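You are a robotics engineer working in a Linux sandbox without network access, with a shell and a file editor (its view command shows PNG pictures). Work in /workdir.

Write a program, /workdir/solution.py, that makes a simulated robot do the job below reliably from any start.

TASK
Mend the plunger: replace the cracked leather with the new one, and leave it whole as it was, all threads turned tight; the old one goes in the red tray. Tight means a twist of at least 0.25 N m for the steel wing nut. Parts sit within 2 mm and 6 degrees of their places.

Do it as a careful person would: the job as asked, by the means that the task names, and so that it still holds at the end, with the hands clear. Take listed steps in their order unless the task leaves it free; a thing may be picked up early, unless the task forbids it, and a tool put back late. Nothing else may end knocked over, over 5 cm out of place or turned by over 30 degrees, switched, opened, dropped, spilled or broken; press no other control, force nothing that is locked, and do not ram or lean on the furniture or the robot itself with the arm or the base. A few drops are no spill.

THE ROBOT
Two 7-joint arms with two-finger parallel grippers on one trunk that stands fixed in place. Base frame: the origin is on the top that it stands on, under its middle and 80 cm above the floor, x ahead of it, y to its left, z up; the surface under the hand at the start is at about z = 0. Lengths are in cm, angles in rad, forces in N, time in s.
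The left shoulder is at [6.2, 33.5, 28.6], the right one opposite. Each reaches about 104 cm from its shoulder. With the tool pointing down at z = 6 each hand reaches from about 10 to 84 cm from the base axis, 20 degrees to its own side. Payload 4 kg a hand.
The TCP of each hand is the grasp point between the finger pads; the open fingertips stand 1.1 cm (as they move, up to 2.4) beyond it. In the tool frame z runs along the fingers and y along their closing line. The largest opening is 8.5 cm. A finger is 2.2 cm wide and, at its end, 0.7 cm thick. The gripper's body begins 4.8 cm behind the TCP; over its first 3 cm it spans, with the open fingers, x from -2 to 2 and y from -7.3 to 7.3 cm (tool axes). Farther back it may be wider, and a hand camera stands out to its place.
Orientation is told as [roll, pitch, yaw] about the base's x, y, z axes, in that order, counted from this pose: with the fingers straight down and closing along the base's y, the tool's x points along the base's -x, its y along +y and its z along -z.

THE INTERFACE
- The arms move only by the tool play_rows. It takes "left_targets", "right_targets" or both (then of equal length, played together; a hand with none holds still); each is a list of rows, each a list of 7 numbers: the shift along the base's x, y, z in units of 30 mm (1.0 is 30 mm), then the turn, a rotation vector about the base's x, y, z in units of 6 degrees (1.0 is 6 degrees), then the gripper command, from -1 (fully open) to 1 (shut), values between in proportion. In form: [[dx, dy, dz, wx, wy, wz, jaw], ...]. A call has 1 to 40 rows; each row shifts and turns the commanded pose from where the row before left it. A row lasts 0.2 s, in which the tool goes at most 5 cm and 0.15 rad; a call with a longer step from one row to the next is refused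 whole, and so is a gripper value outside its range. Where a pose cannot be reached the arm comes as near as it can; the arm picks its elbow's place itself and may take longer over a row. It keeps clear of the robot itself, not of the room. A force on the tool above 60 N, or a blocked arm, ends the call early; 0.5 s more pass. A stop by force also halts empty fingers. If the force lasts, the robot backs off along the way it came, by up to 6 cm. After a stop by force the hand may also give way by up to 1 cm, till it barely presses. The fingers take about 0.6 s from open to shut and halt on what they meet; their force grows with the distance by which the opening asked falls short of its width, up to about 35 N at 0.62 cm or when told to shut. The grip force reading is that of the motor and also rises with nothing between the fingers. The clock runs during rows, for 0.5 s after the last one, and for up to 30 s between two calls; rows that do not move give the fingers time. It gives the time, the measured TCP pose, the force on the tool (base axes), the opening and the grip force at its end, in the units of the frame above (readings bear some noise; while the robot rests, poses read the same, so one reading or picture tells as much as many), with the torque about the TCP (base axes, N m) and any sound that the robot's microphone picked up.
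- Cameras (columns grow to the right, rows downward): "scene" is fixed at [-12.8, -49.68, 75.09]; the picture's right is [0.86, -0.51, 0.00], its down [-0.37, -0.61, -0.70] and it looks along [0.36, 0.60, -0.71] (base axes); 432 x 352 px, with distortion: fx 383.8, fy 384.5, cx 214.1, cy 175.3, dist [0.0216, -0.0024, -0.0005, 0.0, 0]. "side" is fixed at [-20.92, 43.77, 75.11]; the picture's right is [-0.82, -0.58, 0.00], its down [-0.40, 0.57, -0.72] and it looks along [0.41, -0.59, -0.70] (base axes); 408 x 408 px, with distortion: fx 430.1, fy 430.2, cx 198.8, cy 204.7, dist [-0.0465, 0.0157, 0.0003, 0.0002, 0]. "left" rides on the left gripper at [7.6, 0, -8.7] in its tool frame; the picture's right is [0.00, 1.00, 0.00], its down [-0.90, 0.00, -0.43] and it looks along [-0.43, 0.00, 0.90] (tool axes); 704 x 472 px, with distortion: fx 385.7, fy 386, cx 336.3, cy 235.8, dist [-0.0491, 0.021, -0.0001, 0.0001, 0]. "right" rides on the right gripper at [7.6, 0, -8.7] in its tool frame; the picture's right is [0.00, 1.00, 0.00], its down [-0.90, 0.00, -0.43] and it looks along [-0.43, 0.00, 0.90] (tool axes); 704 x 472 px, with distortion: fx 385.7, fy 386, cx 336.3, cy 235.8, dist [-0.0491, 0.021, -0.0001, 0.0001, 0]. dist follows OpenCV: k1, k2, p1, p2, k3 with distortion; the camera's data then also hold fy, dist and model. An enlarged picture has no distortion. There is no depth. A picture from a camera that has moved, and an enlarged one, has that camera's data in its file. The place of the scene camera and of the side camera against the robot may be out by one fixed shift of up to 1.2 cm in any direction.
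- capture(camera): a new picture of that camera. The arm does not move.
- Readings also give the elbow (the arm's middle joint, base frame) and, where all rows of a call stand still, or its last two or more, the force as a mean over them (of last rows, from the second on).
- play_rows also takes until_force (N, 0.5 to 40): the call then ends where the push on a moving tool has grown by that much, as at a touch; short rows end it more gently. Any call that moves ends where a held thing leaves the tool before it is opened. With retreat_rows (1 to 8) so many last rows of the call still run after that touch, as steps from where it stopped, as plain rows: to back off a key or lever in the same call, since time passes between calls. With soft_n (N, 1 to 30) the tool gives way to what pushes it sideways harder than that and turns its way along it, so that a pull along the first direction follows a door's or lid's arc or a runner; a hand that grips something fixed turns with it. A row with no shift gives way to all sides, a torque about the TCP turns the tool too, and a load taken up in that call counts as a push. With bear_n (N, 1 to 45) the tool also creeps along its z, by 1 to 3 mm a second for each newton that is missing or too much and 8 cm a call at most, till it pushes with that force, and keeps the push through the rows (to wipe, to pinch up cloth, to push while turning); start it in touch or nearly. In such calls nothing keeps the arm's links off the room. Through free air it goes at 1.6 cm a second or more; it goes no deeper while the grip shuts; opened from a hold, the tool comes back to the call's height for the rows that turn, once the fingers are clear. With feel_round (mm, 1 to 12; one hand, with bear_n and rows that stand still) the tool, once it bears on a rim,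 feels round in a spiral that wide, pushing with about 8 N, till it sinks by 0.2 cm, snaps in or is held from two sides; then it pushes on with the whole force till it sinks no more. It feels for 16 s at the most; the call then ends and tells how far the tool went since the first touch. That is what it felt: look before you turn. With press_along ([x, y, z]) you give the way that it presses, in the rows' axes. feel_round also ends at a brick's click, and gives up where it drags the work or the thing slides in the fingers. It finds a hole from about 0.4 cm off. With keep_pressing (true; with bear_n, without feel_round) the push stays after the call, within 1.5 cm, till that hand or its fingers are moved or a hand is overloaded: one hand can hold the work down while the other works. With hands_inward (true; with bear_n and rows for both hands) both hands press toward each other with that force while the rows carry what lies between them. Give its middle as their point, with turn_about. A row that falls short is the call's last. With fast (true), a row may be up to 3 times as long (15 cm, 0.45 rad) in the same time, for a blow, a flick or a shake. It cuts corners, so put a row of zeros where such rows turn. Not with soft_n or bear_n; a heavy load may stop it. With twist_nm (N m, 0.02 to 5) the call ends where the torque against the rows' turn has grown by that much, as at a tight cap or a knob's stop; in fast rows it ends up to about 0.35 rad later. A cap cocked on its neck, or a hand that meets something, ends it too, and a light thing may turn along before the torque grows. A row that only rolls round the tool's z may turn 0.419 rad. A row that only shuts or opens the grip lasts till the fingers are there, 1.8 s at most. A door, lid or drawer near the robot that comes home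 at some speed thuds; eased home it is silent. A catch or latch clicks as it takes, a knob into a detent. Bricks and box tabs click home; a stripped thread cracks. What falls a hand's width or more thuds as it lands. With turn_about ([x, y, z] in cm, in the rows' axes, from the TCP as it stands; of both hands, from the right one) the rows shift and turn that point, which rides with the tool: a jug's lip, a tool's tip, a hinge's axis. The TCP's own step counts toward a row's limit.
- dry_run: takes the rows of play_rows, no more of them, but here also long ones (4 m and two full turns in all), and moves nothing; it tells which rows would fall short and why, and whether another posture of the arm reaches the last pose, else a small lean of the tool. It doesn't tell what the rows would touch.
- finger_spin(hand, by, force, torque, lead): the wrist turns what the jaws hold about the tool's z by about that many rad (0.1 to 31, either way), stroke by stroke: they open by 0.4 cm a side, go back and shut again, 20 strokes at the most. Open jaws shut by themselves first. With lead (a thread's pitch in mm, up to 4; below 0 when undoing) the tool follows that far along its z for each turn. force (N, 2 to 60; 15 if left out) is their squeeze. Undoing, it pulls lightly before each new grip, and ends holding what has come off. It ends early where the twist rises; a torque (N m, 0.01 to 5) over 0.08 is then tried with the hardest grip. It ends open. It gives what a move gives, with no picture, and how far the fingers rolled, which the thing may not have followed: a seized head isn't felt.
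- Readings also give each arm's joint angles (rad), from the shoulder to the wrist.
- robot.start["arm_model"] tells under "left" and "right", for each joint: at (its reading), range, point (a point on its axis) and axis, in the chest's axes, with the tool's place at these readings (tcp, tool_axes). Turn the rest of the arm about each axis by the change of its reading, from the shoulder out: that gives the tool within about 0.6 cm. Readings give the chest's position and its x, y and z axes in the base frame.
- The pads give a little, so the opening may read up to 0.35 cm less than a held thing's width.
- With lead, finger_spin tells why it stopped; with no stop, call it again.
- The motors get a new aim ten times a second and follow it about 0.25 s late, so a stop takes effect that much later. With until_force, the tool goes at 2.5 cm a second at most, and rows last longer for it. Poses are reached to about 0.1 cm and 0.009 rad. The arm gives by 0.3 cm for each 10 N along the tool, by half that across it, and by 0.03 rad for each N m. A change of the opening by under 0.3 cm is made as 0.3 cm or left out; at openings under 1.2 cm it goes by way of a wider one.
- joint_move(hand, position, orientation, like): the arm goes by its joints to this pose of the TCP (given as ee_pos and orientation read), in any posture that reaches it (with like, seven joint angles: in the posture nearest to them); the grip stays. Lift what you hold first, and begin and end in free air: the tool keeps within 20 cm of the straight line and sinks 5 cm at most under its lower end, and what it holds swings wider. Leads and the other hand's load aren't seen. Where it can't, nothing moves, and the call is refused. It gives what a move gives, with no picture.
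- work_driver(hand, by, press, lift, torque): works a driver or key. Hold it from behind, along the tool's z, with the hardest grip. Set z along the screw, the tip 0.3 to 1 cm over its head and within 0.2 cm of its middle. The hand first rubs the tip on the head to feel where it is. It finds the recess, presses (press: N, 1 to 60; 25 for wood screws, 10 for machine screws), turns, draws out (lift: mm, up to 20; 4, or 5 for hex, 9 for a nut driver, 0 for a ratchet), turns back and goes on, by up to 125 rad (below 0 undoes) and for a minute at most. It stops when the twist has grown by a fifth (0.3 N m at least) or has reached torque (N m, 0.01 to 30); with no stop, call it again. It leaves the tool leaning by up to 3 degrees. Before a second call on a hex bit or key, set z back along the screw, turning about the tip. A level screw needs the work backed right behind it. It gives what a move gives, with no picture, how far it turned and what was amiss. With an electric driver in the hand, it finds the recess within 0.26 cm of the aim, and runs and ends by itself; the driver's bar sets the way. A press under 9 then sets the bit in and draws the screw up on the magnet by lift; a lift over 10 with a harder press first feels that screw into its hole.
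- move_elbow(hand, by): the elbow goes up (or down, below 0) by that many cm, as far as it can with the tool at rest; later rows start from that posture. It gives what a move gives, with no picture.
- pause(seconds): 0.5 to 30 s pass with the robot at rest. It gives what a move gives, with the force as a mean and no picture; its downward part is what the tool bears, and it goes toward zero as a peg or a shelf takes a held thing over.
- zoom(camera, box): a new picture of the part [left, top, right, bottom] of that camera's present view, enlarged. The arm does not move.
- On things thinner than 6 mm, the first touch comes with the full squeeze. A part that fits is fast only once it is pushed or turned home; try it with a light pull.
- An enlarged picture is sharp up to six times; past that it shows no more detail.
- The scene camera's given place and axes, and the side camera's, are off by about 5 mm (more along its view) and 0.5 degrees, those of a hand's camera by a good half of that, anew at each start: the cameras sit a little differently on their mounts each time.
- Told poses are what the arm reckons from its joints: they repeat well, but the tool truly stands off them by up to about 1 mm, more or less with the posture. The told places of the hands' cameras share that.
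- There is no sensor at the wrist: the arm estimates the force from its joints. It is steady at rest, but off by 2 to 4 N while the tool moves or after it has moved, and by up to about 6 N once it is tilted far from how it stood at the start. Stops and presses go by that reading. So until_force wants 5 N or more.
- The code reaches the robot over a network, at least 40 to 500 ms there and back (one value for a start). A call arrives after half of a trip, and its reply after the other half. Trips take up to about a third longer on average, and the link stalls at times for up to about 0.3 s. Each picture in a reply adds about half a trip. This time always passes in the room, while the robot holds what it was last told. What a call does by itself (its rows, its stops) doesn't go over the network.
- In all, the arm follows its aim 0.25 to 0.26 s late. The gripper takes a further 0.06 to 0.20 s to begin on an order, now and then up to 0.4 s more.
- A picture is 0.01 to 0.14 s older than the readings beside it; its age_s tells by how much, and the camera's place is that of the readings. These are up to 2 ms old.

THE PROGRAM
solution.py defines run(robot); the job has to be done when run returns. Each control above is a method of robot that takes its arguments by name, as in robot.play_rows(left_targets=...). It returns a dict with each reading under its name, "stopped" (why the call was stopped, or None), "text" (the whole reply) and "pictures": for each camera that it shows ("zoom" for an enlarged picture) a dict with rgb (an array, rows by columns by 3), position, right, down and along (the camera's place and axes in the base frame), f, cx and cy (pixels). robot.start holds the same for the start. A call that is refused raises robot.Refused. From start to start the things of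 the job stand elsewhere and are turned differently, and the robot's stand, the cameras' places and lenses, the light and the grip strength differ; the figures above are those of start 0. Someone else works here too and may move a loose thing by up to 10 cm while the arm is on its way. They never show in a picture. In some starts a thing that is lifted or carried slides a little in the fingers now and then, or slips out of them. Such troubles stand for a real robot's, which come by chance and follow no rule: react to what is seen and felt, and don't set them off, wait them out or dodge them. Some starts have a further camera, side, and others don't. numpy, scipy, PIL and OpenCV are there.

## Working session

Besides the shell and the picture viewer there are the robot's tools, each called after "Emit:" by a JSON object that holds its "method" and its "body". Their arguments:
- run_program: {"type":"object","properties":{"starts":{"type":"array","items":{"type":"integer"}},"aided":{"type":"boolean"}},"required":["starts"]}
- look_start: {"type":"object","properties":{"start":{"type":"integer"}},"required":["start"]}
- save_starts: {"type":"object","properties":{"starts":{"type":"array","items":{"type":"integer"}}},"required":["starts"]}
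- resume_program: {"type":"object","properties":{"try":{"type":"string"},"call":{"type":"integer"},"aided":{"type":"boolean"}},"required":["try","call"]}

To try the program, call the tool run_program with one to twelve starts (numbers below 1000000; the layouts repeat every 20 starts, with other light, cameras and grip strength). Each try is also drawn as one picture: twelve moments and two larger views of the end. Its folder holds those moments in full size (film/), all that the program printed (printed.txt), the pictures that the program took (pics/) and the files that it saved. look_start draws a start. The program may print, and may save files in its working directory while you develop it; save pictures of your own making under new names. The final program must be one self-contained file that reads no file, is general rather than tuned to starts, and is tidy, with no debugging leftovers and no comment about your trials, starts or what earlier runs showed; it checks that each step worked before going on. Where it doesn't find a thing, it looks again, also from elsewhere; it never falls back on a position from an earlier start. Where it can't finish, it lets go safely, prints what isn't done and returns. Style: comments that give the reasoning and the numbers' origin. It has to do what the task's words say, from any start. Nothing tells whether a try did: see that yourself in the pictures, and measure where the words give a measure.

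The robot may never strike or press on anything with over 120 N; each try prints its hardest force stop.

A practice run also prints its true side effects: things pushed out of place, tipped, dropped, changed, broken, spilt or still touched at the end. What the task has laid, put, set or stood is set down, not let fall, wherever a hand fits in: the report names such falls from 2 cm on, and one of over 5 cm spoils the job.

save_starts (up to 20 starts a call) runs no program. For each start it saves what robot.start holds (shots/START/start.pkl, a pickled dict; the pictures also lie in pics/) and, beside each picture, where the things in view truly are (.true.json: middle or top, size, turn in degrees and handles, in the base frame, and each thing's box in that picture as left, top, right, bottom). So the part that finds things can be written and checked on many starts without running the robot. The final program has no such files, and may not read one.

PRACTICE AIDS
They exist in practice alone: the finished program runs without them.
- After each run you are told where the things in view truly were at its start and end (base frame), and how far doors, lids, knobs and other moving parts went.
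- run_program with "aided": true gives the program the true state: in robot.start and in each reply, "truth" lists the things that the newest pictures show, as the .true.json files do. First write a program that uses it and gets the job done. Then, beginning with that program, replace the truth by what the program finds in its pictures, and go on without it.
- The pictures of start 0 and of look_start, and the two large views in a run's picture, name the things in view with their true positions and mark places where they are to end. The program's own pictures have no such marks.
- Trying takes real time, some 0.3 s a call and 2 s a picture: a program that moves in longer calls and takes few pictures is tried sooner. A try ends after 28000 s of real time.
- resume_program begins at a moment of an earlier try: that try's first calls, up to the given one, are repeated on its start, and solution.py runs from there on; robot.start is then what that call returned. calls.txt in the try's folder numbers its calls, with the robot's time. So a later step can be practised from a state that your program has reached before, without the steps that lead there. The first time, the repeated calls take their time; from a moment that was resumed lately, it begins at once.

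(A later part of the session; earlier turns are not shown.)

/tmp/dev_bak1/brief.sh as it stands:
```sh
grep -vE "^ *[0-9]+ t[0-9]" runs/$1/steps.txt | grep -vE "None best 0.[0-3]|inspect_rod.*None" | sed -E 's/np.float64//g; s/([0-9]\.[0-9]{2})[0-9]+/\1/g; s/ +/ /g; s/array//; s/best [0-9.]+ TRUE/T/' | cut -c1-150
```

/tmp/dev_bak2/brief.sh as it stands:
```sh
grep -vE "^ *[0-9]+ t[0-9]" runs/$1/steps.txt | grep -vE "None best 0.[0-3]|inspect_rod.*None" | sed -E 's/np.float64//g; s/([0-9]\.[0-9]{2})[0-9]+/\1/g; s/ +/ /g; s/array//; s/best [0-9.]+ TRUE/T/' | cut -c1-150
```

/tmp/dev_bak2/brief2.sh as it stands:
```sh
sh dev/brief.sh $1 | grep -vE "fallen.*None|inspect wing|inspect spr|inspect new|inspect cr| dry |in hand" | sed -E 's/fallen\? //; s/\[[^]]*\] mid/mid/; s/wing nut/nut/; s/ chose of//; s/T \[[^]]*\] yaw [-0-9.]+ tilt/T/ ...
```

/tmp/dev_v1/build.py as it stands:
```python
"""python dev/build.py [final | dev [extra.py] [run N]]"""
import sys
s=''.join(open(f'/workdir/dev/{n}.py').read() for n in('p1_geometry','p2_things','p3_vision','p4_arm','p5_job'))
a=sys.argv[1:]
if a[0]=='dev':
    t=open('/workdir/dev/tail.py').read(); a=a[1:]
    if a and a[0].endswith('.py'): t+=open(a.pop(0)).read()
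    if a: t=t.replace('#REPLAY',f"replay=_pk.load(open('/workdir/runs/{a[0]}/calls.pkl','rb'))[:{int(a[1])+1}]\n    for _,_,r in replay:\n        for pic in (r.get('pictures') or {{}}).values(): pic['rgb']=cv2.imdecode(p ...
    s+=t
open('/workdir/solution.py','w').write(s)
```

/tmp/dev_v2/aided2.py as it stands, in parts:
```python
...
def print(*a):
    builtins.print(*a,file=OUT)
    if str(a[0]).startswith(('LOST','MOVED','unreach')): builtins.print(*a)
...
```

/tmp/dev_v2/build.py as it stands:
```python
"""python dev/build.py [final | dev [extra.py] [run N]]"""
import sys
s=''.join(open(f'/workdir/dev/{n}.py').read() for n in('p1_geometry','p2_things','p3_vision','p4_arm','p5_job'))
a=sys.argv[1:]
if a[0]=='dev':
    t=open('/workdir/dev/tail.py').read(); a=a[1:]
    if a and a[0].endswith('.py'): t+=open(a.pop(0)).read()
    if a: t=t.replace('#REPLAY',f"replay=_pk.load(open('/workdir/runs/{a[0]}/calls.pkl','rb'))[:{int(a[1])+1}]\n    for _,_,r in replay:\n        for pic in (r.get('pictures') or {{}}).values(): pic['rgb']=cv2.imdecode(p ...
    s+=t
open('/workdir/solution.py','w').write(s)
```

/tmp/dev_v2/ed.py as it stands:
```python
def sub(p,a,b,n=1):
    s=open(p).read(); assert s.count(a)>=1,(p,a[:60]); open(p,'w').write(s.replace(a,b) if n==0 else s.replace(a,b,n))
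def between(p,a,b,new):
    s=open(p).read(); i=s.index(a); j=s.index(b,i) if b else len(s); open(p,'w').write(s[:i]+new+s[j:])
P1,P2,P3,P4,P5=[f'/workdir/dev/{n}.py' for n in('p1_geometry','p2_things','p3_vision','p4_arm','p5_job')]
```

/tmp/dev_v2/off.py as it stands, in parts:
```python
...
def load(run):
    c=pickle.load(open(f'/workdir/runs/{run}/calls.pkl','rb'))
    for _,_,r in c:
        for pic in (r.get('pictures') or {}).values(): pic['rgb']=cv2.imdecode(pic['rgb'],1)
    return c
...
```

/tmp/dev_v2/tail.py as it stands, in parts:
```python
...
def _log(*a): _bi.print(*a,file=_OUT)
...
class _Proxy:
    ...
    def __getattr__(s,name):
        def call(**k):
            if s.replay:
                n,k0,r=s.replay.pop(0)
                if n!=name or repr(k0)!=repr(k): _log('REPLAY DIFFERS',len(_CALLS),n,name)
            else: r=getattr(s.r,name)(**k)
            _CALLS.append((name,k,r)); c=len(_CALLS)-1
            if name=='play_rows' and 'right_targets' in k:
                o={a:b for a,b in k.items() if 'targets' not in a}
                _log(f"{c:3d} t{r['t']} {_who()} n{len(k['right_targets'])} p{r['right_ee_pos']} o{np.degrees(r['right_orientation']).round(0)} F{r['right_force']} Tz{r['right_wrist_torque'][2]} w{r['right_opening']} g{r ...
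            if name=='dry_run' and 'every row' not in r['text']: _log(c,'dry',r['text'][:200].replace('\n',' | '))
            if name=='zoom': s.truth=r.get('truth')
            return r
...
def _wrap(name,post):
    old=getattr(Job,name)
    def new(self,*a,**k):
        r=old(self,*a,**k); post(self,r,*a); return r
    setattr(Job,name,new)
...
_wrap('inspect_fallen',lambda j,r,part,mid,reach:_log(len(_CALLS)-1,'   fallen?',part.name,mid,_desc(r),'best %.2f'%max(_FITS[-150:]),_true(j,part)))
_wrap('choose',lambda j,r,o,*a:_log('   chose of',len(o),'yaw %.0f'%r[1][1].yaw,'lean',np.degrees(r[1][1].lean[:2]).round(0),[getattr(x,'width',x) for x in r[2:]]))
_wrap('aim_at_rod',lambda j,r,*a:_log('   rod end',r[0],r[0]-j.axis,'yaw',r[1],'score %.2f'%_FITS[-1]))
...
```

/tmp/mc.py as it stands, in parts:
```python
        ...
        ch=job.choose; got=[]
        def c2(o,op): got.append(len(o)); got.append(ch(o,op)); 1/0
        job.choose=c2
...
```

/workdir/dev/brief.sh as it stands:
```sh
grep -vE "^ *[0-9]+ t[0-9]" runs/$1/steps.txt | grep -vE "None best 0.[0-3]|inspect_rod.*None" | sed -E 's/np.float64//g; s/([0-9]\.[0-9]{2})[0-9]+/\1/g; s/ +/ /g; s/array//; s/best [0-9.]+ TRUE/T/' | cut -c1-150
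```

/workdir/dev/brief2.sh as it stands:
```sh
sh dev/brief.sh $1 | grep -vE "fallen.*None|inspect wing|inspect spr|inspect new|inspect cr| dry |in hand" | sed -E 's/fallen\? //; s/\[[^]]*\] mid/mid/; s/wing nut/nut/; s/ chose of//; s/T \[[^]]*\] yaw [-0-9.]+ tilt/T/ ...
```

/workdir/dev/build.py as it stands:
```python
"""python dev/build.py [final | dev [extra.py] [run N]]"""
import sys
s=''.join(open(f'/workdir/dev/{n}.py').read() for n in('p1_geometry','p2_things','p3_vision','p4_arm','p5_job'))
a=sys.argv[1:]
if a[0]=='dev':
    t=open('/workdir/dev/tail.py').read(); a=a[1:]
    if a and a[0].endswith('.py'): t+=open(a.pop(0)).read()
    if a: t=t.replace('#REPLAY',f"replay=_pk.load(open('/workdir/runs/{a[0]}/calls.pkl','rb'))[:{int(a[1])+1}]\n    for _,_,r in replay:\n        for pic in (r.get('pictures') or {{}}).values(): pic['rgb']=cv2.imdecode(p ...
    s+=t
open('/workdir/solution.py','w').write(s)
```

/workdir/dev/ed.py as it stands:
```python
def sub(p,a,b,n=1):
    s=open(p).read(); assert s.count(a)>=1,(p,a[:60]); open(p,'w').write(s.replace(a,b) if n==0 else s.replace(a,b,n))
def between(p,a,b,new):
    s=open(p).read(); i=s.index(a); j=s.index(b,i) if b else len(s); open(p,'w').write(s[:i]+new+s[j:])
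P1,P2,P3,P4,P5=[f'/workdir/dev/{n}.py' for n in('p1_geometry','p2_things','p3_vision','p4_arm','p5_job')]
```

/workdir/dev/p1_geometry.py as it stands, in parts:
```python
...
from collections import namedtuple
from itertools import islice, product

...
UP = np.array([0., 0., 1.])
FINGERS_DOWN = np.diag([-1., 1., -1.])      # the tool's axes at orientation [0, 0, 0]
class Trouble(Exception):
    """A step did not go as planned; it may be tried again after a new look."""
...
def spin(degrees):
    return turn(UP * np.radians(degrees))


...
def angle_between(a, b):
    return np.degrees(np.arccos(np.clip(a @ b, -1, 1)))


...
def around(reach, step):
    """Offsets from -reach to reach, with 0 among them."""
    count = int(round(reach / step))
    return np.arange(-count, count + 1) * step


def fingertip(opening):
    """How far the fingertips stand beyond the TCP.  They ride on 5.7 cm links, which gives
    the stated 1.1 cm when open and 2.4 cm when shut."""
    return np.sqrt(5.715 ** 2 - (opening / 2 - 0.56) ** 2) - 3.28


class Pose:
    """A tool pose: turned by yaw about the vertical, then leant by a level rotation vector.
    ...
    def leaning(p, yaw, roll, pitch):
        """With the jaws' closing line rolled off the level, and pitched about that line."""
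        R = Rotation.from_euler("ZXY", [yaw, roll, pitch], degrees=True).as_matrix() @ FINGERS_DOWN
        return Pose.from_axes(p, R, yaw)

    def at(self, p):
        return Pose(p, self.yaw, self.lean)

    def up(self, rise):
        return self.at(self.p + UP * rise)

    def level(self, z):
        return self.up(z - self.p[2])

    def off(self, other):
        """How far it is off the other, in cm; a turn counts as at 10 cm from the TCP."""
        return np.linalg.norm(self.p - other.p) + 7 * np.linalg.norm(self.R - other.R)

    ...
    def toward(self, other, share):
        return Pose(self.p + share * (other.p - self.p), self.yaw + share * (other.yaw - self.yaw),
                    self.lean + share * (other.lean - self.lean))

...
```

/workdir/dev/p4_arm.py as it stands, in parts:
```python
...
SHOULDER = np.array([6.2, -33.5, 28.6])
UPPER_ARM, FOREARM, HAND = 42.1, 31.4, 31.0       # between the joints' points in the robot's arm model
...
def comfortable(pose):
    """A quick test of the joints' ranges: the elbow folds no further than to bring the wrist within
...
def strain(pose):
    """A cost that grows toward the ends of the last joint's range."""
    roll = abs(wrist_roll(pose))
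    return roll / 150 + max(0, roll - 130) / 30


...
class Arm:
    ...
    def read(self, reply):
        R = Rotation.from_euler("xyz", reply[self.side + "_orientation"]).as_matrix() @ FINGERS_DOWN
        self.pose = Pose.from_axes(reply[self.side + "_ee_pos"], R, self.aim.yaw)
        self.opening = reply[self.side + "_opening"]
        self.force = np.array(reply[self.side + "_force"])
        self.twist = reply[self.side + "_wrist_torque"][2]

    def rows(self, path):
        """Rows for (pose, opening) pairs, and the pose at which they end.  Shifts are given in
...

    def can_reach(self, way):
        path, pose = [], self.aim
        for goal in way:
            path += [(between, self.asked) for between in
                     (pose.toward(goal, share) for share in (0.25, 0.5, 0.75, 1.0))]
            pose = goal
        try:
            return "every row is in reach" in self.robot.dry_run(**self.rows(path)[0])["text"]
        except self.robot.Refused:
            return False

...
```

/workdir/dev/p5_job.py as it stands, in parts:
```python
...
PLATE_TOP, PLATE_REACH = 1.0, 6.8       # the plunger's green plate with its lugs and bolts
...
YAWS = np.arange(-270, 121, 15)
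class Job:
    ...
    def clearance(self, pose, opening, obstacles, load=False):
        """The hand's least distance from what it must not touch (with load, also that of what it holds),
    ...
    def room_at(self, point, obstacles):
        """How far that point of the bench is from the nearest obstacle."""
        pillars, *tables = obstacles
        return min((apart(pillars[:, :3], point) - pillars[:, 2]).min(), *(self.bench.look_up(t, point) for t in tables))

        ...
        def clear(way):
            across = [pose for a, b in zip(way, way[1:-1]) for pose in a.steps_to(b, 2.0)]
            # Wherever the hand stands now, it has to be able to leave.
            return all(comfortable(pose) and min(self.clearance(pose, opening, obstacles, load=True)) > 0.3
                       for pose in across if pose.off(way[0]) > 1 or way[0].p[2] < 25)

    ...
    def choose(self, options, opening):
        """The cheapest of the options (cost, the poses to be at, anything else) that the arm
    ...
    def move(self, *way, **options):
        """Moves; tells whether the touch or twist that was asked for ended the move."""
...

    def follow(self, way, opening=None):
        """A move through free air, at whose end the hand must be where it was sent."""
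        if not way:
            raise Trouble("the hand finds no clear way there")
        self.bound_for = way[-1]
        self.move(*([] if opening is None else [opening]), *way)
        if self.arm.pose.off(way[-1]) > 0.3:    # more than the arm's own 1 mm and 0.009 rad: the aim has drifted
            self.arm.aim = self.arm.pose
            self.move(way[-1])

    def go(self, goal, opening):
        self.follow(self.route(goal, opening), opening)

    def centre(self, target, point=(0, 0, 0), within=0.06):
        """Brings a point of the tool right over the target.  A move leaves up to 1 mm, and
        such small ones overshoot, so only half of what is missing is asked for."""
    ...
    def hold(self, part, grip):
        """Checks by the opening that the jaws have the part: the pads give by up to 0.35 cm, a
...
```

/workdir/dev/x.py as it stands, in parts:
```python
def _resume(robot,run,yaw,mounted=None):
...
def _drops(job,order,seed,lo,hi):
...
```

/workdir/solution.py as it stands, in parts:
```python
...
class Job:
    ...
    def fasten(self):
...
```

```bash
cd /workdir && python - <<'E'
exec(open('dev/ed.py').read())
between(P5,"    def nudge(self","    def hold(self",'''    def pushes(self, part):
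        """Ways for the shut fingertips to push the part to where there is more room, with their costs."""
        place, obstacles = part.place, self.obstacles(but=part)
        dice = np.random.default_rng(part.misses)
        for heading, length in product(range(0, 360, 15), (1.5, 3, 5)):
            ahead = spin(heading)[:, 0]
            rooms = [self.room_at(place.middle + ahead * step, obstacles) for step in np.linspace(0, length, 6)]
            if min(rooms) < min(rooms[0] - 0.3, place.shape.size) or rooms[-1] < min(rooms[0] + 0.3, 4):
                continue
            # The tips are 2.2 x 1.4 cm, so they come down with their middle 1.5 cm behind the part.
            tips = place.middle - ahead * (((place.middle - place.points) @ ahead).max() + 1.5)
            push = ahead * (length + 0.6)
            # They push low on the part, or just above the plunger's plate.
            for yaw, pitch, z in product(YAWS, around(60, 15), {place.bottom + 0.3, PLATE_TOP + 0.15}):
                pose = Pose.leaning(tips, yaw, 0, pitch)
                pose = pose.at(tips - fingertip(0.0) * pose.R[:, 2])
                pose = pose.up(z - pose.tips(0.0)[:, 2].min())
                if comfortable(pose) and all(self.clearance(pose.at(pose.p + share * push), 0.0, obstacles)[0] > 0.1
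                                             for share in np.linspace(0, 1, 6)):
                    room, to_clutter = self.clearance(pose, 0.0, obstacles)
                    cost = abs(pitch) / 20 + 2 * z + strain(pose) - min(rooms[-1], 6) - min(room, 1.5) \\
                        - 3 * min(to_clutter, 1.0) + part.misses * dice.random()
                    yield cost, [pose.up(8), pose, pose.at(pose.p + push)]

    def nudge(self, part):
        """Where the fingers cannot get round a part, they push it clear."""
        way, (hover, pose, end) = self.choose(self.pushes(part), 0.0)
        self.follow(way, 0.0)
        part.place, part.fell, part.misses = None, True, part.misses + 1
        self.move(pose.up(4.5))
        if self.move(pose, step=0.4, until_force=6) and self.arm.pose.p[2] > pose.p[2] + 0.3:
            self.barred.append(hover)
            raise Trouble(f"the fingers came down on something beside the {part.name}")
        self.move(end, step=0.4, until_force=12)
        self.move(self.arm.aim.toward(pose, 0.2).up(0.5), self.arm.aim.level(17))

''')
E
sed -i 's/def c2(o,op): got.append(len(o))/def c2(o,op): o=list(o); got.append(len(o))/' /tmp/mc.py
python dev/build.py final; time (for i in 1 2; do python /tmp/mc.py 031_start53 nut $i 25 | cut -c1-100 & done; python /tmp/mc.py 030_start24 nut 3 25 | cut -c1-100; wait); nproc
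```

```text
031_start53 nut [('drag ok', 4), ('grasp (0, 0) w1.2 skew30', 1), ('grasp (0, 0) w2.0 skew0', 5), ('
030_start24 nut [('drag ok', 10), ('grasp (0, 0) w2.0 skew0', 5), ('grasp (126, 0) w4.6 skew105', 1)
031_start53 nut [('drag ok', 11), ('grasp (0, 0) w1.2 skew15', 1), ('grasp (0, 0) w1.2 skew30', 2), 
2
real	2m34.356s
user	2m20.850s
sys	0m0.982s
```

```bash
cd /workdir && tail -8 runs/034_start53/solution.py && (cat dev/x_resume.py; cat <<'E'
def _run(robot):
    job=_resume(robot,'031_start53',-180,['new','spreader']); job.nut.fell=True
    _drops(job,['nut']*9,4,5,9)
    job.fasten()
E
) > dev/x.py && python - <<'E'
exec(open('/workdir/dev/ed.py').read())
sub('/workdir/dev/tail.py',"_wrap('choose',lambda j,r,o,*a:_log('   chose of',len(o),","_wrap('choose',lambda j,r,o,*a:_log('   chose of',len(o) if isinstance(o,list) else 'pushes',")
E
python dev/build.py dev dev/x.py
```

```text
            if comfortable(p) and min(job.clearance(p,7,ob))>.3: o.append((t/5+strain(p),[p.up(3),p],t))
    way,(_,p),t=job.choose(o,job.arm.asked); job.follow(way+[p]); job.upward=up
    job.arm.move(job.grip.opening+.8); job.arm.move(job.arm.aim,rest=6)
    job.held=None; part.fell=True; _log('=== dropped',part.name,180-t); job.recover()
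    t0=len(_CALLS); _until_held(job,part); print('=== recovered',part.name,'in',len(_CALLS)-t0,'calls')
def _run(robot):
    job=_resume(robot,'031_start53',-180,['new','spreader']); job.nut.fell=True
    _drops(job,['nut']*9,4,5,9)
```

Emit:
{"method": "resume_program", "body": {"try": "runs/031_start53", "call": 288, "aided": true}}

```text
start 53: the program ran to its end; ended at 1490 s after 419 calls; force stops 0; side effects: daisy was pushed out of place; flower press crank was changed; picture: runs/037_start53/film.png
truly, at the start (base frame, cm): new leather middle [14.8, -21.0, 0.9], turned -168.0 degrees; brass spreader middle [14.0, -7.0, 8.1], turned -90.0 degrees; steel wing nut middle [14.0, -7.0, 10.8], turned -90.0 degrees; cracked leather middle [14.0, -7.0, 7.1], turned -90.0 degrees; scrap tray top [12.5, 8.0, 0.4], turned -90.0 degrees; flower press crank middle [43.0, 1.0, 28.4], turned to 0.0 degrees (shut 0.0, open 1800.0); flower press platen middle [49.0, 1.0, 11.5], slid to 0.0 (shut 0.0, open 8.6); 200 gram weight middle [41.0, -50.0, 2.2], turned -90.0 degrees; 100 gram weight middle [41.0, -44.5, 1.8], turned -90.0 degrees; 50 gram weight middle [41.0, -39.0, 1.4], turned -90.0 degrees; 20 gram weight middle [41.0, -33.5, 1.0], turned -90.0 degrees; 20 gram weight middle [41.0, -28.0, 1.0], turned -90.0 degrees; olive soap cake middle [28.0, -34.0, 2.0], turned -98.0 degrees; daisy head middle [31.5, -0.5, 0.7], turned -10.0 degrees; daisy head middle [27.0, -8.5, 0.7], turned 30.0 degrees
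truly, at the end (base frame, cm): new leather middle [14.0, -7.0, 7.1], turned 111.0 degrees; brass spreader middle [14.0, -6.9, 8.1], turned 179.0 degrees; steel wing nut middle [16.8, 5.3, 2.0], turned 82.0 degrees; cracked leather middle [12.7, 8.9, 1.3], turned -33.0 degrees; scrap tray top [12.5, 9.1, 0.4], turned -84.0 degrees; red tray middle [12.5, 9.1, 0.9], turned -84.0 degrees; daisy head middle [24.1, 12.1, 0.7], turned -98.0 degrees; daisy head middle [29.0, 11.0, 0.7], turned -90.0 degrees; daisy head middle [27.7, -11.8, 0.7], turned 21.0 degrees; flower press crank middle [43.2, 2.2, 28.4], turned to 12.1 degrees (shut 0.0, open 1800.0); nutcracker lever middle [53.8, 49.0, 20.8], turned to 0.0 degrees (shut 0.0, open 93.0); flower press platen middle [49.0, 1.0, 11.4], slid to 0.06 (shut 0.0, open 8.6); beeswax block middle [28.0, -23.0, 1.9], turned -80.0 degrees; kernel dish middle [31.0, 30.0, 2.1], turned -90.0 degrees; walnut middle [46.0, 25.0, 1.4], turned 110.0 degrees; olive soap cake middle [28.0, -34.0, 2.0], turned -98.0 degrees
truly, parts that move: flower press crank turns from 0 (shut) to 1800 (open) degrees: 0 at the start, 0 to 12.1 on the way, 12.1 at the end; flower press platen slides from 0 (shut) to 86 (open) mm: 0 at the start, 0 to 0.6 on the way, 0.6 at the end; nutcracker lever turns from 0 (shut) to 93 (open) degrees: 0 at the start, 0 to 0 on the way, 0 at the end
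=== recovered nut in 43 calls
=== recovered nut in 33 calls
=== recovered nut in 12 calls
=== recovered nut in 41 calls
=== recovered nut in 26 calls
Trouble: the wing nut is no longer where it was
=== recovered nut in 37 calls
=== recovered nut in 44 calls
=== recovered nut in 79 calls
Trouble: the hand finds no clear way there
Trouble: the hand finds no clear way there
Trouble: the hand finds no clear way there
Trouble: the hand finds no clear way there
Trouble: the hand finds no clear way there
Trouble: the hand finds no clear way there
Trouble: the hand finds no clear way there
Trouble: the hand finds no clear way there
Trouble: the hand finds no clear way there
Trouble: the hand finds no clear way there
Traceback (most recent call last):
  File "solution.py", line 1603, in run
    try: _run(p)
         ~~~~^^^
  File "solution.py", line 1673, in _run
    _drops(job,['nut']*9,4,5,9)
    ~~~~~~^^^^^^^^^^^^^^^^^^^^^
  File "solution.py", line 1656, in _drops
    t0=len(_CALLS); _until_held(job,part); print('=== recovered',name,'in',len(_CALLS)-t0,'calls')
                    ~~~~~~~~~~~^^^^^^^^^^
  File "solution.py", line 1648, in _until_held
    raise GiveUp('test')
<run_path>.GiveUp: test
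```

```bash
cd /workdir && sh dev/brief2.sh 037_start53 | grep -v "no clear way" | cut -c1-90 | head -90
```

```text
 plunger [14. -7.01 0. ] [0.29 0.07 0.13] [ 0.03 0.07 -0.46] (-180, 0)
3 nut mid[18.76 -7.2 1.11] tilt 89.0 yaw 119 score 0.67 T 90
 pushes yaw -30 lean [ 7. 13.] []
12 nut mid[20.06 -4.3 1. ] tilt 90.0 yaw 135 score 0.63 T 90
 11 yaw 16 lean [14. 9.] [1.2]
 1272 yaw -120 lean [60. -1.] [([19., 19., 0.]), (-120.0), (26.65)]
27 nut mid[19.04 18.25 1.18] tilt 0.9 yaw 11 score 0.69 T 0
 79 yaw -169 lean [1. 0.] [2.0]
 86 yaw -182 lean [ 1. -0.] [2.0]
=== dropped nut at [13.96 0.04 12.4 ]
51 nut mid[17.62 -0.04 0.86] tilt 126.9 yaw 85 score 0.64 T 126
 pushes yaw -75 lean [0. 0.] []
60 nut mid[21.4 -1.73 1. ] tilt 89.9 yaw 46 score 0.76 T 90
 11 yaw -77 lean [-20. -22.] [1.2]
 1252 yaw -105 lean [53. 17.] [([14. , 19.5, 0. ]), (-105.0), (5.0)]
 79 yaw -224 lean [-0. 0.] [2.0]
 83 yaw -179 lean [0. 0.] [2.0]
## === recovered nut in 43 calls
=== dropped nut at [13.45 -1.72 12.4 ]
99 nut mid[10.5 -1.39 1.18] tilt 0.8 yaw -7 score 0.69 T 0
 pushes yaw -75 lean [0. 0.] []
119 nut mid[ 9.1 -3.25 1.18] tilt 0.7 yaw 17 score 0.68 T 0
 2 yaw -178 lean [-1. -0.] [2.0]
## === recovered nut in 33 calls
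=== dropped nut at [19.44 -3.44 12.4 ]
137 nut mid[19.52 -3.48 1.23] tilt 0.4 yaw 32 score 0.73 T 0
 25 yaw -148 lean [-3. 4.] [2.0]
## === recovered nut in 12 calls
=== dropped nut at [16.29 -1.79 12.4 ]
168 nut mid[25.7 6.41 0.99] tilt 90.2 yaw 30 score 0.69 T 90
 8 yaw -100 lean [65. 9.] [1.2]
 842 yaw -150 lean [-31. -1.] [([22.25, -7. , 0. ]), (-150.0), (0.0)]
 45 yaw -42 lean [ 0. -0.] [2.0]
## === recovered nut in 41 calls
=== dropped nut at [15.47 0.01 12.4 ]
199 nut mid[23.04 -6.88 1. ] tilt 90.1 yaw 93 score 0.60 T 90
 9 yaw -148 lean [16. 5.] [1.2]
 1172 yaw -135 lean [ 20. -67.] [([11.75, 19.25, 0. ]), (-135.0), (16.48)]
214 nut mid[11.42 19.07 1.19] tilt 1.5 yaw 105 score 0.68 T 0
 71 yaw -75 lean [15. 3.] [2.0]
## === recovered nut in 26 calls
=== dropped nut at [14.8 -0.15 12.4 ]
231 nut mid[17.68 -0.45 1. ] tilt 90.0 yaw 79 score 0.75 T 90
 21 yaw -162 lean [-17. -1.] [1.2]
 1185 yaw -120 lean [-28. 47.] [([ 5.5 , 19.25, 0. ]), (-120.0), (29.48)]
250 nut mid[ 6.26 19.78 1.17] tilt 0.2 yaw 124 score 0.77 T 0
 59 yaw -144 lean [21. 20.] [1.2]
## Trouble: the nut is no longer where it was
256 nut mid[ 6.31 19.74 1.18] tilt 0.6 yaw 124 score 0.71 T 0
 57 yaw -56 lean [12. 9.] [2.0]
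## === recovered nut in 37 calls
=== dropped nut at [22.14 -6.56 12.4 ]
273 nut mid[14.39 -2. 1.44] tilt 140.6 yaw 162 score 0.62 T 140
 pushes yaw -60 lean [-13. -8.] []
282 nut mid[16.99 0.69 1.07] tilt 86.4 yaw 146 score 0.68 T 90
 7 yaw -96 lean [0. 2.] [1.2]
 1215 yaw -75 lean [-49. 12.] [([22.25, -8.25, 0. ]), (-75.0), (37.78)]
304 nut mid[22.25 -6.45 1.17] tilt 0.3 yaw 175 score 0.77 T 0
 24 yaw -185 lean [ 0. -0.] [2.0]
## === recovered nut in 44 calls
=== dropped nut at [13.18 -0.58 12.4 ]
322 nut mid[16.94 2.01 1.02] tilt 88.8 yaw 120 score 0.74 T 90
 44 yaw -151 lean [11. -5.] [4.6]
 2 yaw -62 lean [-23. -10.] [1.7]
 1084 yaw -90 lean [-44. 3.] [([22.25, -7. , 0. ]), (-90.0), (0.0)]
348 nut mid[22.21 -6.36 1.13] tilt 90.8 yaw 89 score 0.71 T 90
 16 yaw -152 lean [-16. -3.] [1.2]
 11 yaw -152 lean [-21. 0.] [1.2]
 16 yaw -153 lean [-15. -2.] [1.2]
 1117 yaw -75 lean [-49. 11.] [([22. , -7.25, 0. ]), (-75.0), (35.37)]
389 nut mid[22.31 -6.09 1.17] tilt 0.3 yaw 169 score 0.77 T 0
 33 yaw -191 lean [ 0. -0.] [2.0]
## === recovered nut in 79 calls
=== dropped nut at [13.28 1.68 12.4 ]
406 nut mid[16.68 5.43 1.68] tilt 89.8 yaw 81 score 0.69 T 90
 2 yaw -190 lean [ 8. -16.] [4.6]
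## Traceback (most recent call last):
 File "solution.py", line 1603, in run
 try: _run(p)
 ~~~~^^^
 File "solution.py", line 1673, in _run
 _drops(job,['nut']*9,4,5,9)
 ~~~~~~^^^^^^^^^^^^^^^^^^^^^
 File "solution.py", line 1656, in _drops
 t0=len(_CALLS); _until_held(job,part); print('=== recovered',name,'in',len(_CALLS)-t0,'ca
 ~~~~~~~~~~~^^^^^^^^^^
 File "solution.py", line 1648, in _until_held
 raise GiveUp('test')
<run_path>.GiveUp: test
```

```bash
cd /workdir && cat > /tmp/tr.py <<'E'
import pickle,sys,numpy as np
c=pickle.load(open(f'runs/{sys.argv[1]}/calls.pkl','rb')); last={}
for i,(n,k,r) in enumerate(c):
    for t in r.get('truth') or []:
        if any(w in t['name'] for w in('crank','daisy','tray')):
            key=t['name']; cs=last.setdefault(key,[]); p=np.array(t['centre'])
            if all(np.linalg.norm(p-q)>.25 for q in cs): cs.append(p); print(i,key,p)
    if 'right_elbow' in r and n=='play_rows' and (r['right_elbow'][0]>36): print(i,'  elbow',r['right_elbow'],r['right_ee_pos'],np.degrees(r['right_orientation']).round())
E
python /tmp/tr.py 037_start53 | head -60
```

```text
Traceback (most recent call last):
  File "/tmp/tr.py", line 6, in <module>
    key=t['name']; cs=last.setdefault(key,[]); p=np.array(t['centre'])
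                                                          ~^^^^^^^^^^
KeyError: 'centre'
```

```bash
cd /workdir && sed -i "s/if any(w in t\['name'\]/if 'centre' in t and any(w in t['name']/" /tmp/tr.py && python /tmp/tr.py 037_start53 | head -60; grep -E "^ *(1[6-8][0-9]|40[6-9]|41[0-9]) t[0-9]" runs/037_start53/steps.txt | cut -c1-150
```

```text
0 flower press crank [43.   1.  28.4]
0 daisy head [ 27.7 -11.8   0.7]
0 daisy head [25.5  4.5  0.7]
0 red tray [12.4  7.9  0.9]
0 daisy head [29.  11.   0.7]
21   elbow [47.2, -25.4, 33.09] [20.94, 17.45, 14.46] [ -40.   49. -139.]
23   elbow [47.29, -25.39, 25.19] [20.92, 17.39, 7.98] [ -40.   49. -139.]
24   elbow [47.3, -25.29, 25.4] [20.9, 17.39, 8.03] [ -40.   49. -139.]
25   elbow [46.79, -26.19, 20.69] [20.93, 17.44, 3.53] [ -40.   49. -139.]
26   elbow [47.7, -26.99, 29.22] [20.83, 14.8, 11.07] [ -40.   49. -139.]
29   elbow [36.7, -8.6, 43.91] [19.06, 18.06, 10.7] [  -1.    0. -169.]
38   elbow [36.48, -7.71, 42.69] [18.94, 18.19, 7.17] [ -1.   0. 178.]
39   elbow [36.89, -7.01, 40.4] [18.95, 18.19, 2.71] [ -1.   0. 178.]
41   elbow [36.89, -7.0, 40.5] [18.97, 18.2, 2.74] [ -1.   0. 178.]
42   elbow [36.59, -7.71, 42.51] [19.01, 18.24, 6.76] [ -1.   0. 178.]
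45   elbow [37.39, -19.12, 52.99] [14.04, -0.05, 15.21] [ -1.   2. 178.]
46   elbow [37.39, -19.12, 52.99] [14.04, -0.02, 15.19] [ -1.   2. 178.]
47   elbow [37.39, -19.12, 52.99] [14.04, -0.02, 15.2] [ -1.   2. 178.]
48   elbow [36.9, -19.77, 53.91] [14.0, 0.02, 17.0] [ -1.   2. 178.]
53   elbow [42.39, -14.12, 38.19] [14.84, 0.68, 10.67] [  0.  -0. -75.]
54   elbow [42.71, -13.6, 35.49] [14.9, 0.69, 7.19] [  0.  -0. -75.]
55   elbow [43.0, -13.3, 32.3] [14.87, 0.68, 2.64] [  0.   0. -75.]
56   elbow [45.69, -19.3, 31.4] [20.36, -0.73, 2.7] [  0.   0. -75.]
57   elbow [43.97, -20.51, 41.8] [20.28, -0.71, 17.06] [  0.   0. -75.]
69   elbow [47.58, -27.18, 31.3] [16.44, 18.28, 14.32] [ -39.   44. -121.]
71   elbow [47.5, -27.39, 24.0] [16.41, 18.29, 7.7] [ -39.   44. -121.]
72   elbow [47.5, -27.28, 24.09] [16.41, 18.29, 7.73] [ -39.   44. -121.]
73   elbow [46.8, -28.31, 19.19] [16.5, 18.34, 3.25] [ -39.   44. -122.]
74   elbow [48.01, -29.89, 28.4] [17.22, 15.99, 11.02] [ -39.   44. -121.]
93   elbow [40.11, -18.02, 48.2] [13.47, -1.81, 15.16] [   0.    0. -179.]
94   elbow [40.11, -17.91, 48.11] [13.47, -1.78, 15.13] [   0.    0. -179.]
95   elbow [40.11, -17.91, 48.11] [13.47, -1.78, 15.14] [   0.    0. -179.]
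96   elbow [39.69, -18.71, 49.3] [13.54, -1.76, 17.07] [   0.    0. -179.]
113   elbow [41.09, -12.0, 38.71] [12.67, 0.7, 11.5] [  0.  -0. -75.]
114   elbow [41.39, -11.49, 36.1] [12.64, 0.74, 8.06] [  0.  -0. -75.]
115   elbow [41.7, -11.1, 32.9] [12.69, 0.78, 3.52] [  0.  -0. -75.]
116   elbow [40.19, -9.1, 33.78] [9.69, -1.7, 3.78] [  1.   1. -75.]
117   elbow [39.11, -11.87, 43.81] [9.63, -1.74, 17.27] [  1.   1. -75.]
131   elbow [38.99, -26.19, 53.79] [19.5, -3.46, 15.16] [   0.    1. -179.]
132   elbow [38.99, -26.19, 53.79] [19.48, -3.46, 15.16] [   0.    1. -178.]
133   elbow [38.99, -26.19, 53.79] [19.48, -3.46, 15.16] [   0.    1. -178.]
134   elbow [38.39, -27.0, 54.81] [19.46, -3.46, 17.11] [   0.    1. -178.]
139   elbow [43.78, -24.6, 44.99] [19.69, -3.37, 10.81] [  -1.   -5. -147.]
141   elbow [44.5, -23.68, 42.88] [19.71, -3.35, 7.38] [  -0.   -5. -147.]
142   elbow [45.19, -22.51, 39.81] [19.71, -3.36, 2.78] [  -1.   -5. -147.]
144   elbow [45.19, -22.51, 39.81] [19.73, -3.35, 2.81] [  -1.   -5. -147.]
145   elbow [44.51, -23.61, 42.7] [19.77, -3.36, 6.92] [  -1.   -5. -147.]
148   elbow [41.11, -22.28, 49.2] [16.6, -1.55, 15.45] [  -0.   -4. -148.]
149 daisy head [24.1 12.1  0.7]
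149   elbow [41.11, -22.28, 49.2] [16.61, -1.56, 15.43] [  -0.   -4. -148.]
150   elbow [41.11, -22.28, 49.2] [16.61, -1.56, 15.43] [  -0.   -4. -148.]
151   elbow [40.91, -22.6, 49.71] [16.6, -1.57, 17.06] [  -1.   -4. -148.]
170   elbow [39.39, -53.0, 12.62] [27.13, 3.75, 10.31] [ -36.   61. -121.]
172   elbow [39.02, -53.89, 13.01] [26.42, 3.68, 7.24] [ -36.   61. -121.]
173   elbow [39.29, -54.19, 13.91] [25.13, 3.68, 2.92] [ -36.   61. -121.]
174   elbow [39.19, -54.21, 13.71] [25.13, 3.68, 2.92] [ -35.   61. -120.]
175   elbow [41.0, -53.51, 17.31] [25.13, 3.63, 6.92] [ -35.   61. -120.]
185   elbow [46.88, -24.98, 34.3] [22.25, -6.8, 10.82] [  0.   0. -42.]
187   elbow [47.19, -24.89, 31.19] [22.26, -6.94, 7.21] [ -0.   0. -42.]
188   elbow [47.32, -25.01, 27.11] [22.24, -6.85, 2.75] [ -0.   0. -42.]
162 t973.5 overlooks<find n13 p[22.07, -4.92, 32.05] o[ -0.   0. 180.] F[0.7, 0.8, 0.5] Tz0.0 w0.0 g28.8   
170 t1012.5 take n30 p[27.13, 3.75, 10.31] o[ -36.   61. -121.] F[-0.1, 0.0, 0.2] Tz0.0 w2.59 g0.0   
172 t1014.2 take n2 p[26.42, 3.68, 7.24] o[ -36.   61. -121.] F[-0.8, -1.4, 0.3] Tz-0.04 w2.59 g0.1   
173 t1016.8 take n9 p[25.13, 3.68, 2.92] o[ -36.   61. -121.] F[1.5, -1.0, 1.0] Tz0.25 w2.59 g0.0 {'until_force': 8}  
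174 t1018.1 take n1 p[25.13, 3.68, 2.92] o[ -35.   61. -120.] F[1.7, -0.9, 0.7] Tz0.26 w1.2 g35.6   
175 t1019.7 lift<take n4 p[25.13, 3.63, 6.92] o[ -35.   61. -120.] F[1.4, -0.5, 0.2] Tz0.12 w1.2 g36.3   
177 t1027.4 hover_over<park n29 p[21.88, -4.27, 14.16] o[  28.  -14. -153.] F[-1.5, 0.6, 0.3] Tz0.24 w1.2 g35.7   
179 t1029.4 set_down<park n3 p[21.92, -4.23, 7.63] o[  28.  -14. -153.] F[-0.2, 0.9, 1.2] Tz0.0 w1.2 g35.9   
180 t1030.4 set_down<park n1 p[21.94, -4.21, 7.68] o[  28.  -14. -153.] F[-0.1, 0.9, 1.4] Tz-0.01 w1.2 g35.9   
181 t1033.8 set_down<park n12 p[21.83, -4.21, 3.29] o[  28.  -14. -153.] F[-0.4, -0.2, 0.9] Tz0.1 w1.2 g35.9 {'until_force': 6} stopped in row 12 (rig
182 t1036.2 release<set_down n7 p[21.89, -2.66, 11.03] o[  28.  -14. -153.] F[0.3, 1.5, 0.6] Tz0.0 w2.56 g0.1   
185 t1042.8 take n22 p[22.25, -6.8, 10.82] o[  0.   0. -42.] F[0.0, 1.2, -0.4] Tz0.19 w5.68 g0.0   
187 t1044.5 take n2 p[22.26, -6.94, 7.21] o[ -0.   0. -42.] F[0.5, 1.2, 1.2] Tz0.16 w5.68 g0.1   
188 t1047.3 take n10 p[22.24, -6.85, 2.75] o[ -0.   0. -42.] F[0.3, 0.3, 0.7] Tz0.16 w5.68 g0.1 {'until_force': 8}  
408 t1452.2 take n8 p[17.19, 3.74, 11.33] o[-10.  15. 169.] F[0.7, 1.3, 0.9] Tz0.03 w6.16 g0.2   
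410 t1456.7 recover n4 p[17.2, 3.73, 17.05] o[-11.  15. 169.] F[1.1, 0.9, -0.7] Tz-0.06 w6.16 g0.0   
411 t1460.4 recover n1 p[17.2, 3.74, 17.02] o[-11.  15. 169.] F[1.2, 0.8, -0.6] Tz-0.04 w6.16 g0.1   
412 t1463.8 recover n1 p[17.19, 3.74, 17.02] o[-11.  15. 169.] F[1.1, 0.8, -0.7] Tz-0.04 w6.16 g0.1   
413 t1467.2 recover n1 p[17.2, 3.74, 17.02] o[-11.  15. 169.] F[1.1, 0.8, -0.7] Tz-0.05 w6.16 g0.0   
414 t1470.8 recover n1 p[17.19, 3.74, 17.02] o[-11.  15. 169.] F[1.0, 0.8, -0.5] Tz-0.04 w6.16 g0.1   
415 t1474.4 recover n1 p[17.19, 3.74, 17.02] o[-11.  15. 169.] F[1.3, 0.8, -0.6] Tz-0.04 w6.16 g0.1   
416 t1478.5 recover n1 p[17.2, 3.74, 17.02] o[-11.  15. 169.] F[1.1, 0.7, -0.5] Tz-0.04 w6.16 g0.0   
417 t1482.2 recover n1 p[17.2, 3.74, 17.02] o[-11.  15. 169.] F[1.1, 0.8, -0.7] Tz-0.05 w6.16 g0.1   
418 t1486.1 recover n1 p[17.19, 3.74, 17.02] o[-11.  15. 169.] F[1.2, 0.9, -0.6] Tz-0.04 w6.16 g0.2   
419 t1489.5 recover n1 p[17.19, 3.74, 17.02] o[-11.  15. 169.] F[1.2, 0.9, -0.5] Tz-0.05 w6.16 g0.1   
```

```bash
cd /workdir && python /tmp/tr.py 037_start53 | grep -v elbow | tail -8; cat > /tmp/elb.py <<'E'
exec(open('dev/off.py').read().split("if __name__")[0])
def swivel(r):
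    R=Rotation.from_euler('xyz',r['right_orientation']).as_matrix()@FINGERS_DOWN
    w=np.array(r['right_ee_pos'])-HAND*R[:,2]-SHOULDER; d=w/np.linalg.norm(w); e=np.array(r['right_elbow'])-SHOULDER
    e=e-d*(e@d); up=UP-d*d[2]; up/=np.linalg.norm(up)
    return np.degrees(np.arctan2(np.cross(up,e)@d,up@e))
def seg(p,a,b): t=np.clip((p-a)@(b-a)/((b-a)@(b-a)),0,1); return np.linalg.norm(p-a-t*(b-a))
for run in sys.argv[1:]:
    c=pickle.load(open(f'runs/{run}/calls.pkl','rb')); rows=[]
    crank=np.array([float(x) for x in (49,1,28.4)])
    for i,(n,k,r) in enumerate(c):
        if n=='play_rows' and 'right_targets' in k:
            R=Rotation.from_euler('xyz',r['right_orientation']).as_matrix()@FINGERS_DOWN; w=np.array(r['right_ee_pos'])-HAND*R[:,2]; e=np.array(r['right_elbow'])
            rows.append((i,swivel(r),*e,seg(np.array([43,1,29.]),e,w)))
    a=np.array(rows); print(run,'swivel',a[:,1].min().round(),a[:,1].max().round(),'max x',a[a[:,2].argmax()].round(),'min z',a[a[:,4].argmin()].round(),'near crank',a[a[:,5].argmin()].round())
    print('   ',' '.join('%d'%x for x in a[::4,1]))
E
python /tmp/elb.py 030_start62 030_start24 030_start29 025_start33 018_start17 037_start53
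```

```text
0 daisy head [25.5  4.5  0.7]
0 red tray [12.4  7.9  0.9]
0 daisy head [29.  11.   0.7]
149 daisy head [24.1 12.1  0.7]
195 red tray [12.4  8.4  0.9]
226 red tray [12.3  8.8  0.9]
299 flower press crank [43.1  2.1 28.4]
317 red tray [12.5  9.1  0.9]
030_start62 swivel -16.0 84.0 max x [200.  84.  38.  -9.  43.  18.] min z [200.  84.  38.  -9.  43.  18.] near crank [200.  84.  38.  -9.  43.  18.]
    1 64 20 32 32 32 23 21 25 17 17 21 23 24 23 5 16 17 15 23 23 23 23 23 21 29 32 33 32 31 73 72
030_start24 swivel -13.0 97.0 max x [275.  95.  43. -14.  38.  18.] min z [273.  97.  42. -14.  37.  17.] near crank [273.  97.  42. -14.  37.  17.]
    -1 52 31 51 51 51 31 35 34 29 33 47 26 27 32 27 26 26 25 25 26 26 25 25 25 24 25 22 23 59 55 53 49 46 43 83 89 67 64 61 58 54 51 46 51 50 68 65 62 59
030_start29 swivel 1.0 97.0 max x [176.  93.  42. -15.  39.  18.] min z [186.  97.  42. -14.  37.  17.] near crank [186.  97.  42. -14.  37.  17.]
    1 64 34 54 54 54 35 33 37 34 36 49 49 30 36 31 32 29 27 25 28 23 65 88 91 94 93 96 73 70 68 65 62 64
025_start33 swivel -1.0 101.0 max x [202.  99.  44. -16.  38.  19.] min z [204. 101.  44. -16.  37.  18.] near crank [204. 101.  44. -16.  37.  18.]
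    0 8 18 44 44 43 23 22 24 20 23 38 37 19 25 25 17 17 18 21 14 10 18 20 88 91 94 98 97 100 64
018_start17 swivel -56.0 65.0 max x [ 18.  65.  38. -31.  56.  35.] min z [ 55.  47.  36. -14.  51.  19.] near crank [ 55.  47.  36. -14.  51.  19.]
    2 19 28 49 48 49 47 46 21 24 24 37 37 14 18 13 17 17 7 14 31 11 -17 -56 -43 -39 -11 -12 -12 -14 -16 -17 -19 -22 -25 -30 -34 -35 -30 -27 -16 -11
037_start53 swivel -14.0 109.0 max x [ 74.  90.  48. -30.  28.  19.] min z [170. 109.  39. -53.  13.  29.] near crank [299.  69.  42. -12.  34.   6.]
    -11 -5 16 86 70 70 65 92 60 93 72 78 77 90 58 58 64 76 74 103 45 46 101 97 78 31 62 62 65 40 76 50 61 102 70 68 67 67 22 24 52 47 49 29 60 64 25 28 20 20 20
```

```bash
cd /workdir && python - <<'E'
exec(open('dev/ed.py').read())
sub(P4,'''        self.twist = reply[self.side + "_wrist_torque"][2]
''','''        self.twist = reply[self.side + "_wrist_torque"][2]
        self.elbow = np.array(reply[self.side + "_elbow"])
''')
sub(P4,'''    def can_reach(self, way):''','''    def raise_elbow(self):
        """Left to itself, the elbow sinks forward round the line from shoulder to wrist, toward
        the presses.  At 8 cm under its highest it has swung by about 45 degrees."""
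        line = self.pose.p - HAND * self.pose.R[:, 2] - SHOULDER
        line /= np.linalg.norm(line)
        outward = np.cross(np.cross(line, self.elbow - SHOULDER), line)
        sunk = np.linalg.norm(outward) * np.hypot(*line[:2]) - outward[2]
        if sunk > 8:
            with suppress(self.robot.Refused):
                self.read(self.robot.move_elbow(hand=self.side, by=float(sunk)))

    def can_reach(self, way):''')
sub(P1,"from itertools import","from contextlib import suppress\nfrom itertools import")
between(P5,"    def follow(self","    def go(self",'''    def follow(self, way, opening=None):
        """A move through free air, at whose end the hand must be where it was sent.  A leaning
        hand draws the elbow down most, so that is then raised after each leg."""
        if not way:
            raise Trouble("the hand finds no clear way there")
        self.bound_for = way[-1]
        leans = any(angle_between(pose.R[:, 2], -UP) > 15 for pose in way)
        for leg in [[pose] for pose in way] if leans else [way]:
            self.move(*([] if opening in (None, self.arm.asked) else [opening]), *leg)
            self.arm.raise_elbow()
        if self.arm.pose.off(way[-1]) > 0.3:    # more than the arm's own 1 mm and 0.009 rad: the aim has drifted
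            self.arm.aim = self.arm.pose
            self.move(way[-1])

''')
sub(P5,'''            if min(rooms) < min(rooms[0] - 0.3, place.shape.size) or rooms[-1] < min(rooms[0] + 0.3, 4):
                continue
''','''            # A short push that gains no room is the last resort: it may still unwedge the part.
            tighter = min(rooms) < min(rooms[0] - 0.3, place.shape.size) or rooms[-1] < min(rooms[0] + 0.3, 4)
            if tighter and length > 1.5:
                continue
''')
sub(P5,"cost = abs(pitch) / 20 + 2 * z + strain(pose)","cost = 20 * tighter + abs(pitch) / 20 + 2 * z + strain(pose)")
sub('/workdir/dev/tail.py',"            if name=='dry_run'","            if name=='move_elbow': _log(c,'   elbow by %.0f'%k['by'],'->',r['right_elbow'],r['right_ee_pos'],'t',r['t'],r['stopped'] or '',r['text'].split('\\n')[0][:100])\n            if name=='dry_run'")
E
(cat dev/x_resume.py; cat <<'E'
def _run(robot):
    job=_resume(robot,'031_start53',-180,['new','spreader']); job.nut.fell=True
    _drops(job,['nut']*6,4,5,9)
    job.fasten()
E
) > dev/x.py; python dev/build.py dev dev/x.py
```

```text
(no output)
```

Emit:
{"method": "resume_program", "body": {"try": "runs/031_start53", "call": 288, "aided": true}}

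```text
start 53: the program ran to its end; ended at 1945 s after 599 calls; force stops 0; side effects: none; picture: runs/038_start53/film.png
truly, at the start (base frame, cm): new leather middle [14.8, -21.0, 0.9], turned -168.0 degrees; brass spreader middle [14.0, -7.0, 8.1], turned -90.0 degrees; steel wing nut middle [14.0, -7.0, 10.8], turned -90.0 degrees; cracked leather middle [14.0, -7.0, 7.1], turned -90.0 degrees; scrap tray top [12.5, 8.0, 0.4], turned -90.0 degrees; flower press crank middle [43.0, 1.0, 28.4], turned to 0.0 degrees (shut 0.0, open 1800.0); flower press platen middle [49.0, 1.0, 11.5], slid to 0.0 (shut 0.0, open 8.6); 200 gram weight middle [41.0, -50.0, 2.2], turned -90.0 degrees; 100 gram weight middle [41.0, -44.5, 1.8], turned -90.0 degrees; 50 gram weight middle [41.0, -39.0, 1.4], turned -90.0 degrees; 20 gram weight middle [41.0, -33.5, 1.0], turned -90.0 degrees; 20 gram weight middle [41.0, -28.0, 1.0], turned -90.0 degrees; olive soap cake middle [28.0, -34.0, 2.0], turned -98.0 degrees; daisy head middle [31.5, -0.5, 0.7], turned -10.0 degrees; daisy head middle [27.0, -8.5, 0.7], turned 30.0 degrees
truly, at the end (base frame, cm): new leather middle [14.1, -7.0, 7.1], turned 158.0 degrees; brass spreader middle [14.0, -7.0, 8.1], turned -136.0 degrees; steel wing nut middle [6.3, -6.1, 0.9], turned 122.0 degrees; cracked leather middle [12.7, 8.3, 1.3], turned -37.0 degrees; scrap tray top [12.5, 8.2, 0.4], turned -91.0 degrees; red tray middle [12.5, 8.2, 0.9], turned -91.0 degrees; daisy head middle [25.5, 4.5, 0.7], turned -50.0 degrees; daisy head middle [27.7, -11.8, 0.7], turned 21.0 degrees; nutcracker lever middle [53.8, 49.0, 20.8], turned to 0.0 degrees (shut 0.0, open 93.0); daisy head middle [29.0, 11.0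, 0.7], turned -90.0 degrees; beeswax block middle [28.0, -23.0, 1.9], turned -80.0 degrees; flower press crank middle [43.0, 1.0, 28.4], turned to 0.0 degrees (shut 0.0, open 1800.0); olive soap cake middle [28.0, -34.0, 2.0], turned -98.0 degrees; kernel dish middle [31.0, 30.0, 2.1], turned -90.0 degrees; flower press platen middle [49.0, 1.0, 11.5], slid to 0.0 (shut 0.0, open 8.6); walnut middle [46.0, 32.0, 1.4], turned 70.0 degrees
truly, parts that move: flower press crank turns from 0 (shut) to 1800 (open) degrees: 0 at the start, 0 to 0 on the way, 0 at the end; flower press platen slides from 0 (shut) to 86 (open) mm: 0 at the start, 0 to 0 on the way, 0 at the end; nutcracker lever turns from 0 (shut) to 93 (open) degrees: 0 at the start, 0 to 0 on the way, 0 at the end
Trouble: the hand finds no clear way there
Trouble: the hand finds no clear way there
Trouble: the fingers came down on something beside the wing nut
Traceback (most recent call last):
  File "solution.py", line 1623, in run
    try: _run(p)
         ~~~~^^^
  File "solution.py", line 1693, in _run
    _drops(job,['nut']*6,4,5,9)
    ~~~~~~^^^^^^^^^^^^^^^^^^^^^
  File "solution.py", line 1676, in _drops
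    t0=len(_CALLS); _until_held(job,part); print('=== recovered',name,'in',len(_CALLS)-t0,'calls')
                    ~~~~~~~~~~~^^^^^^^^^^
  File "solution.py", line 1668, in _until_held
    raise GiveUp('test')
<run_path>.GiveUp: test
```

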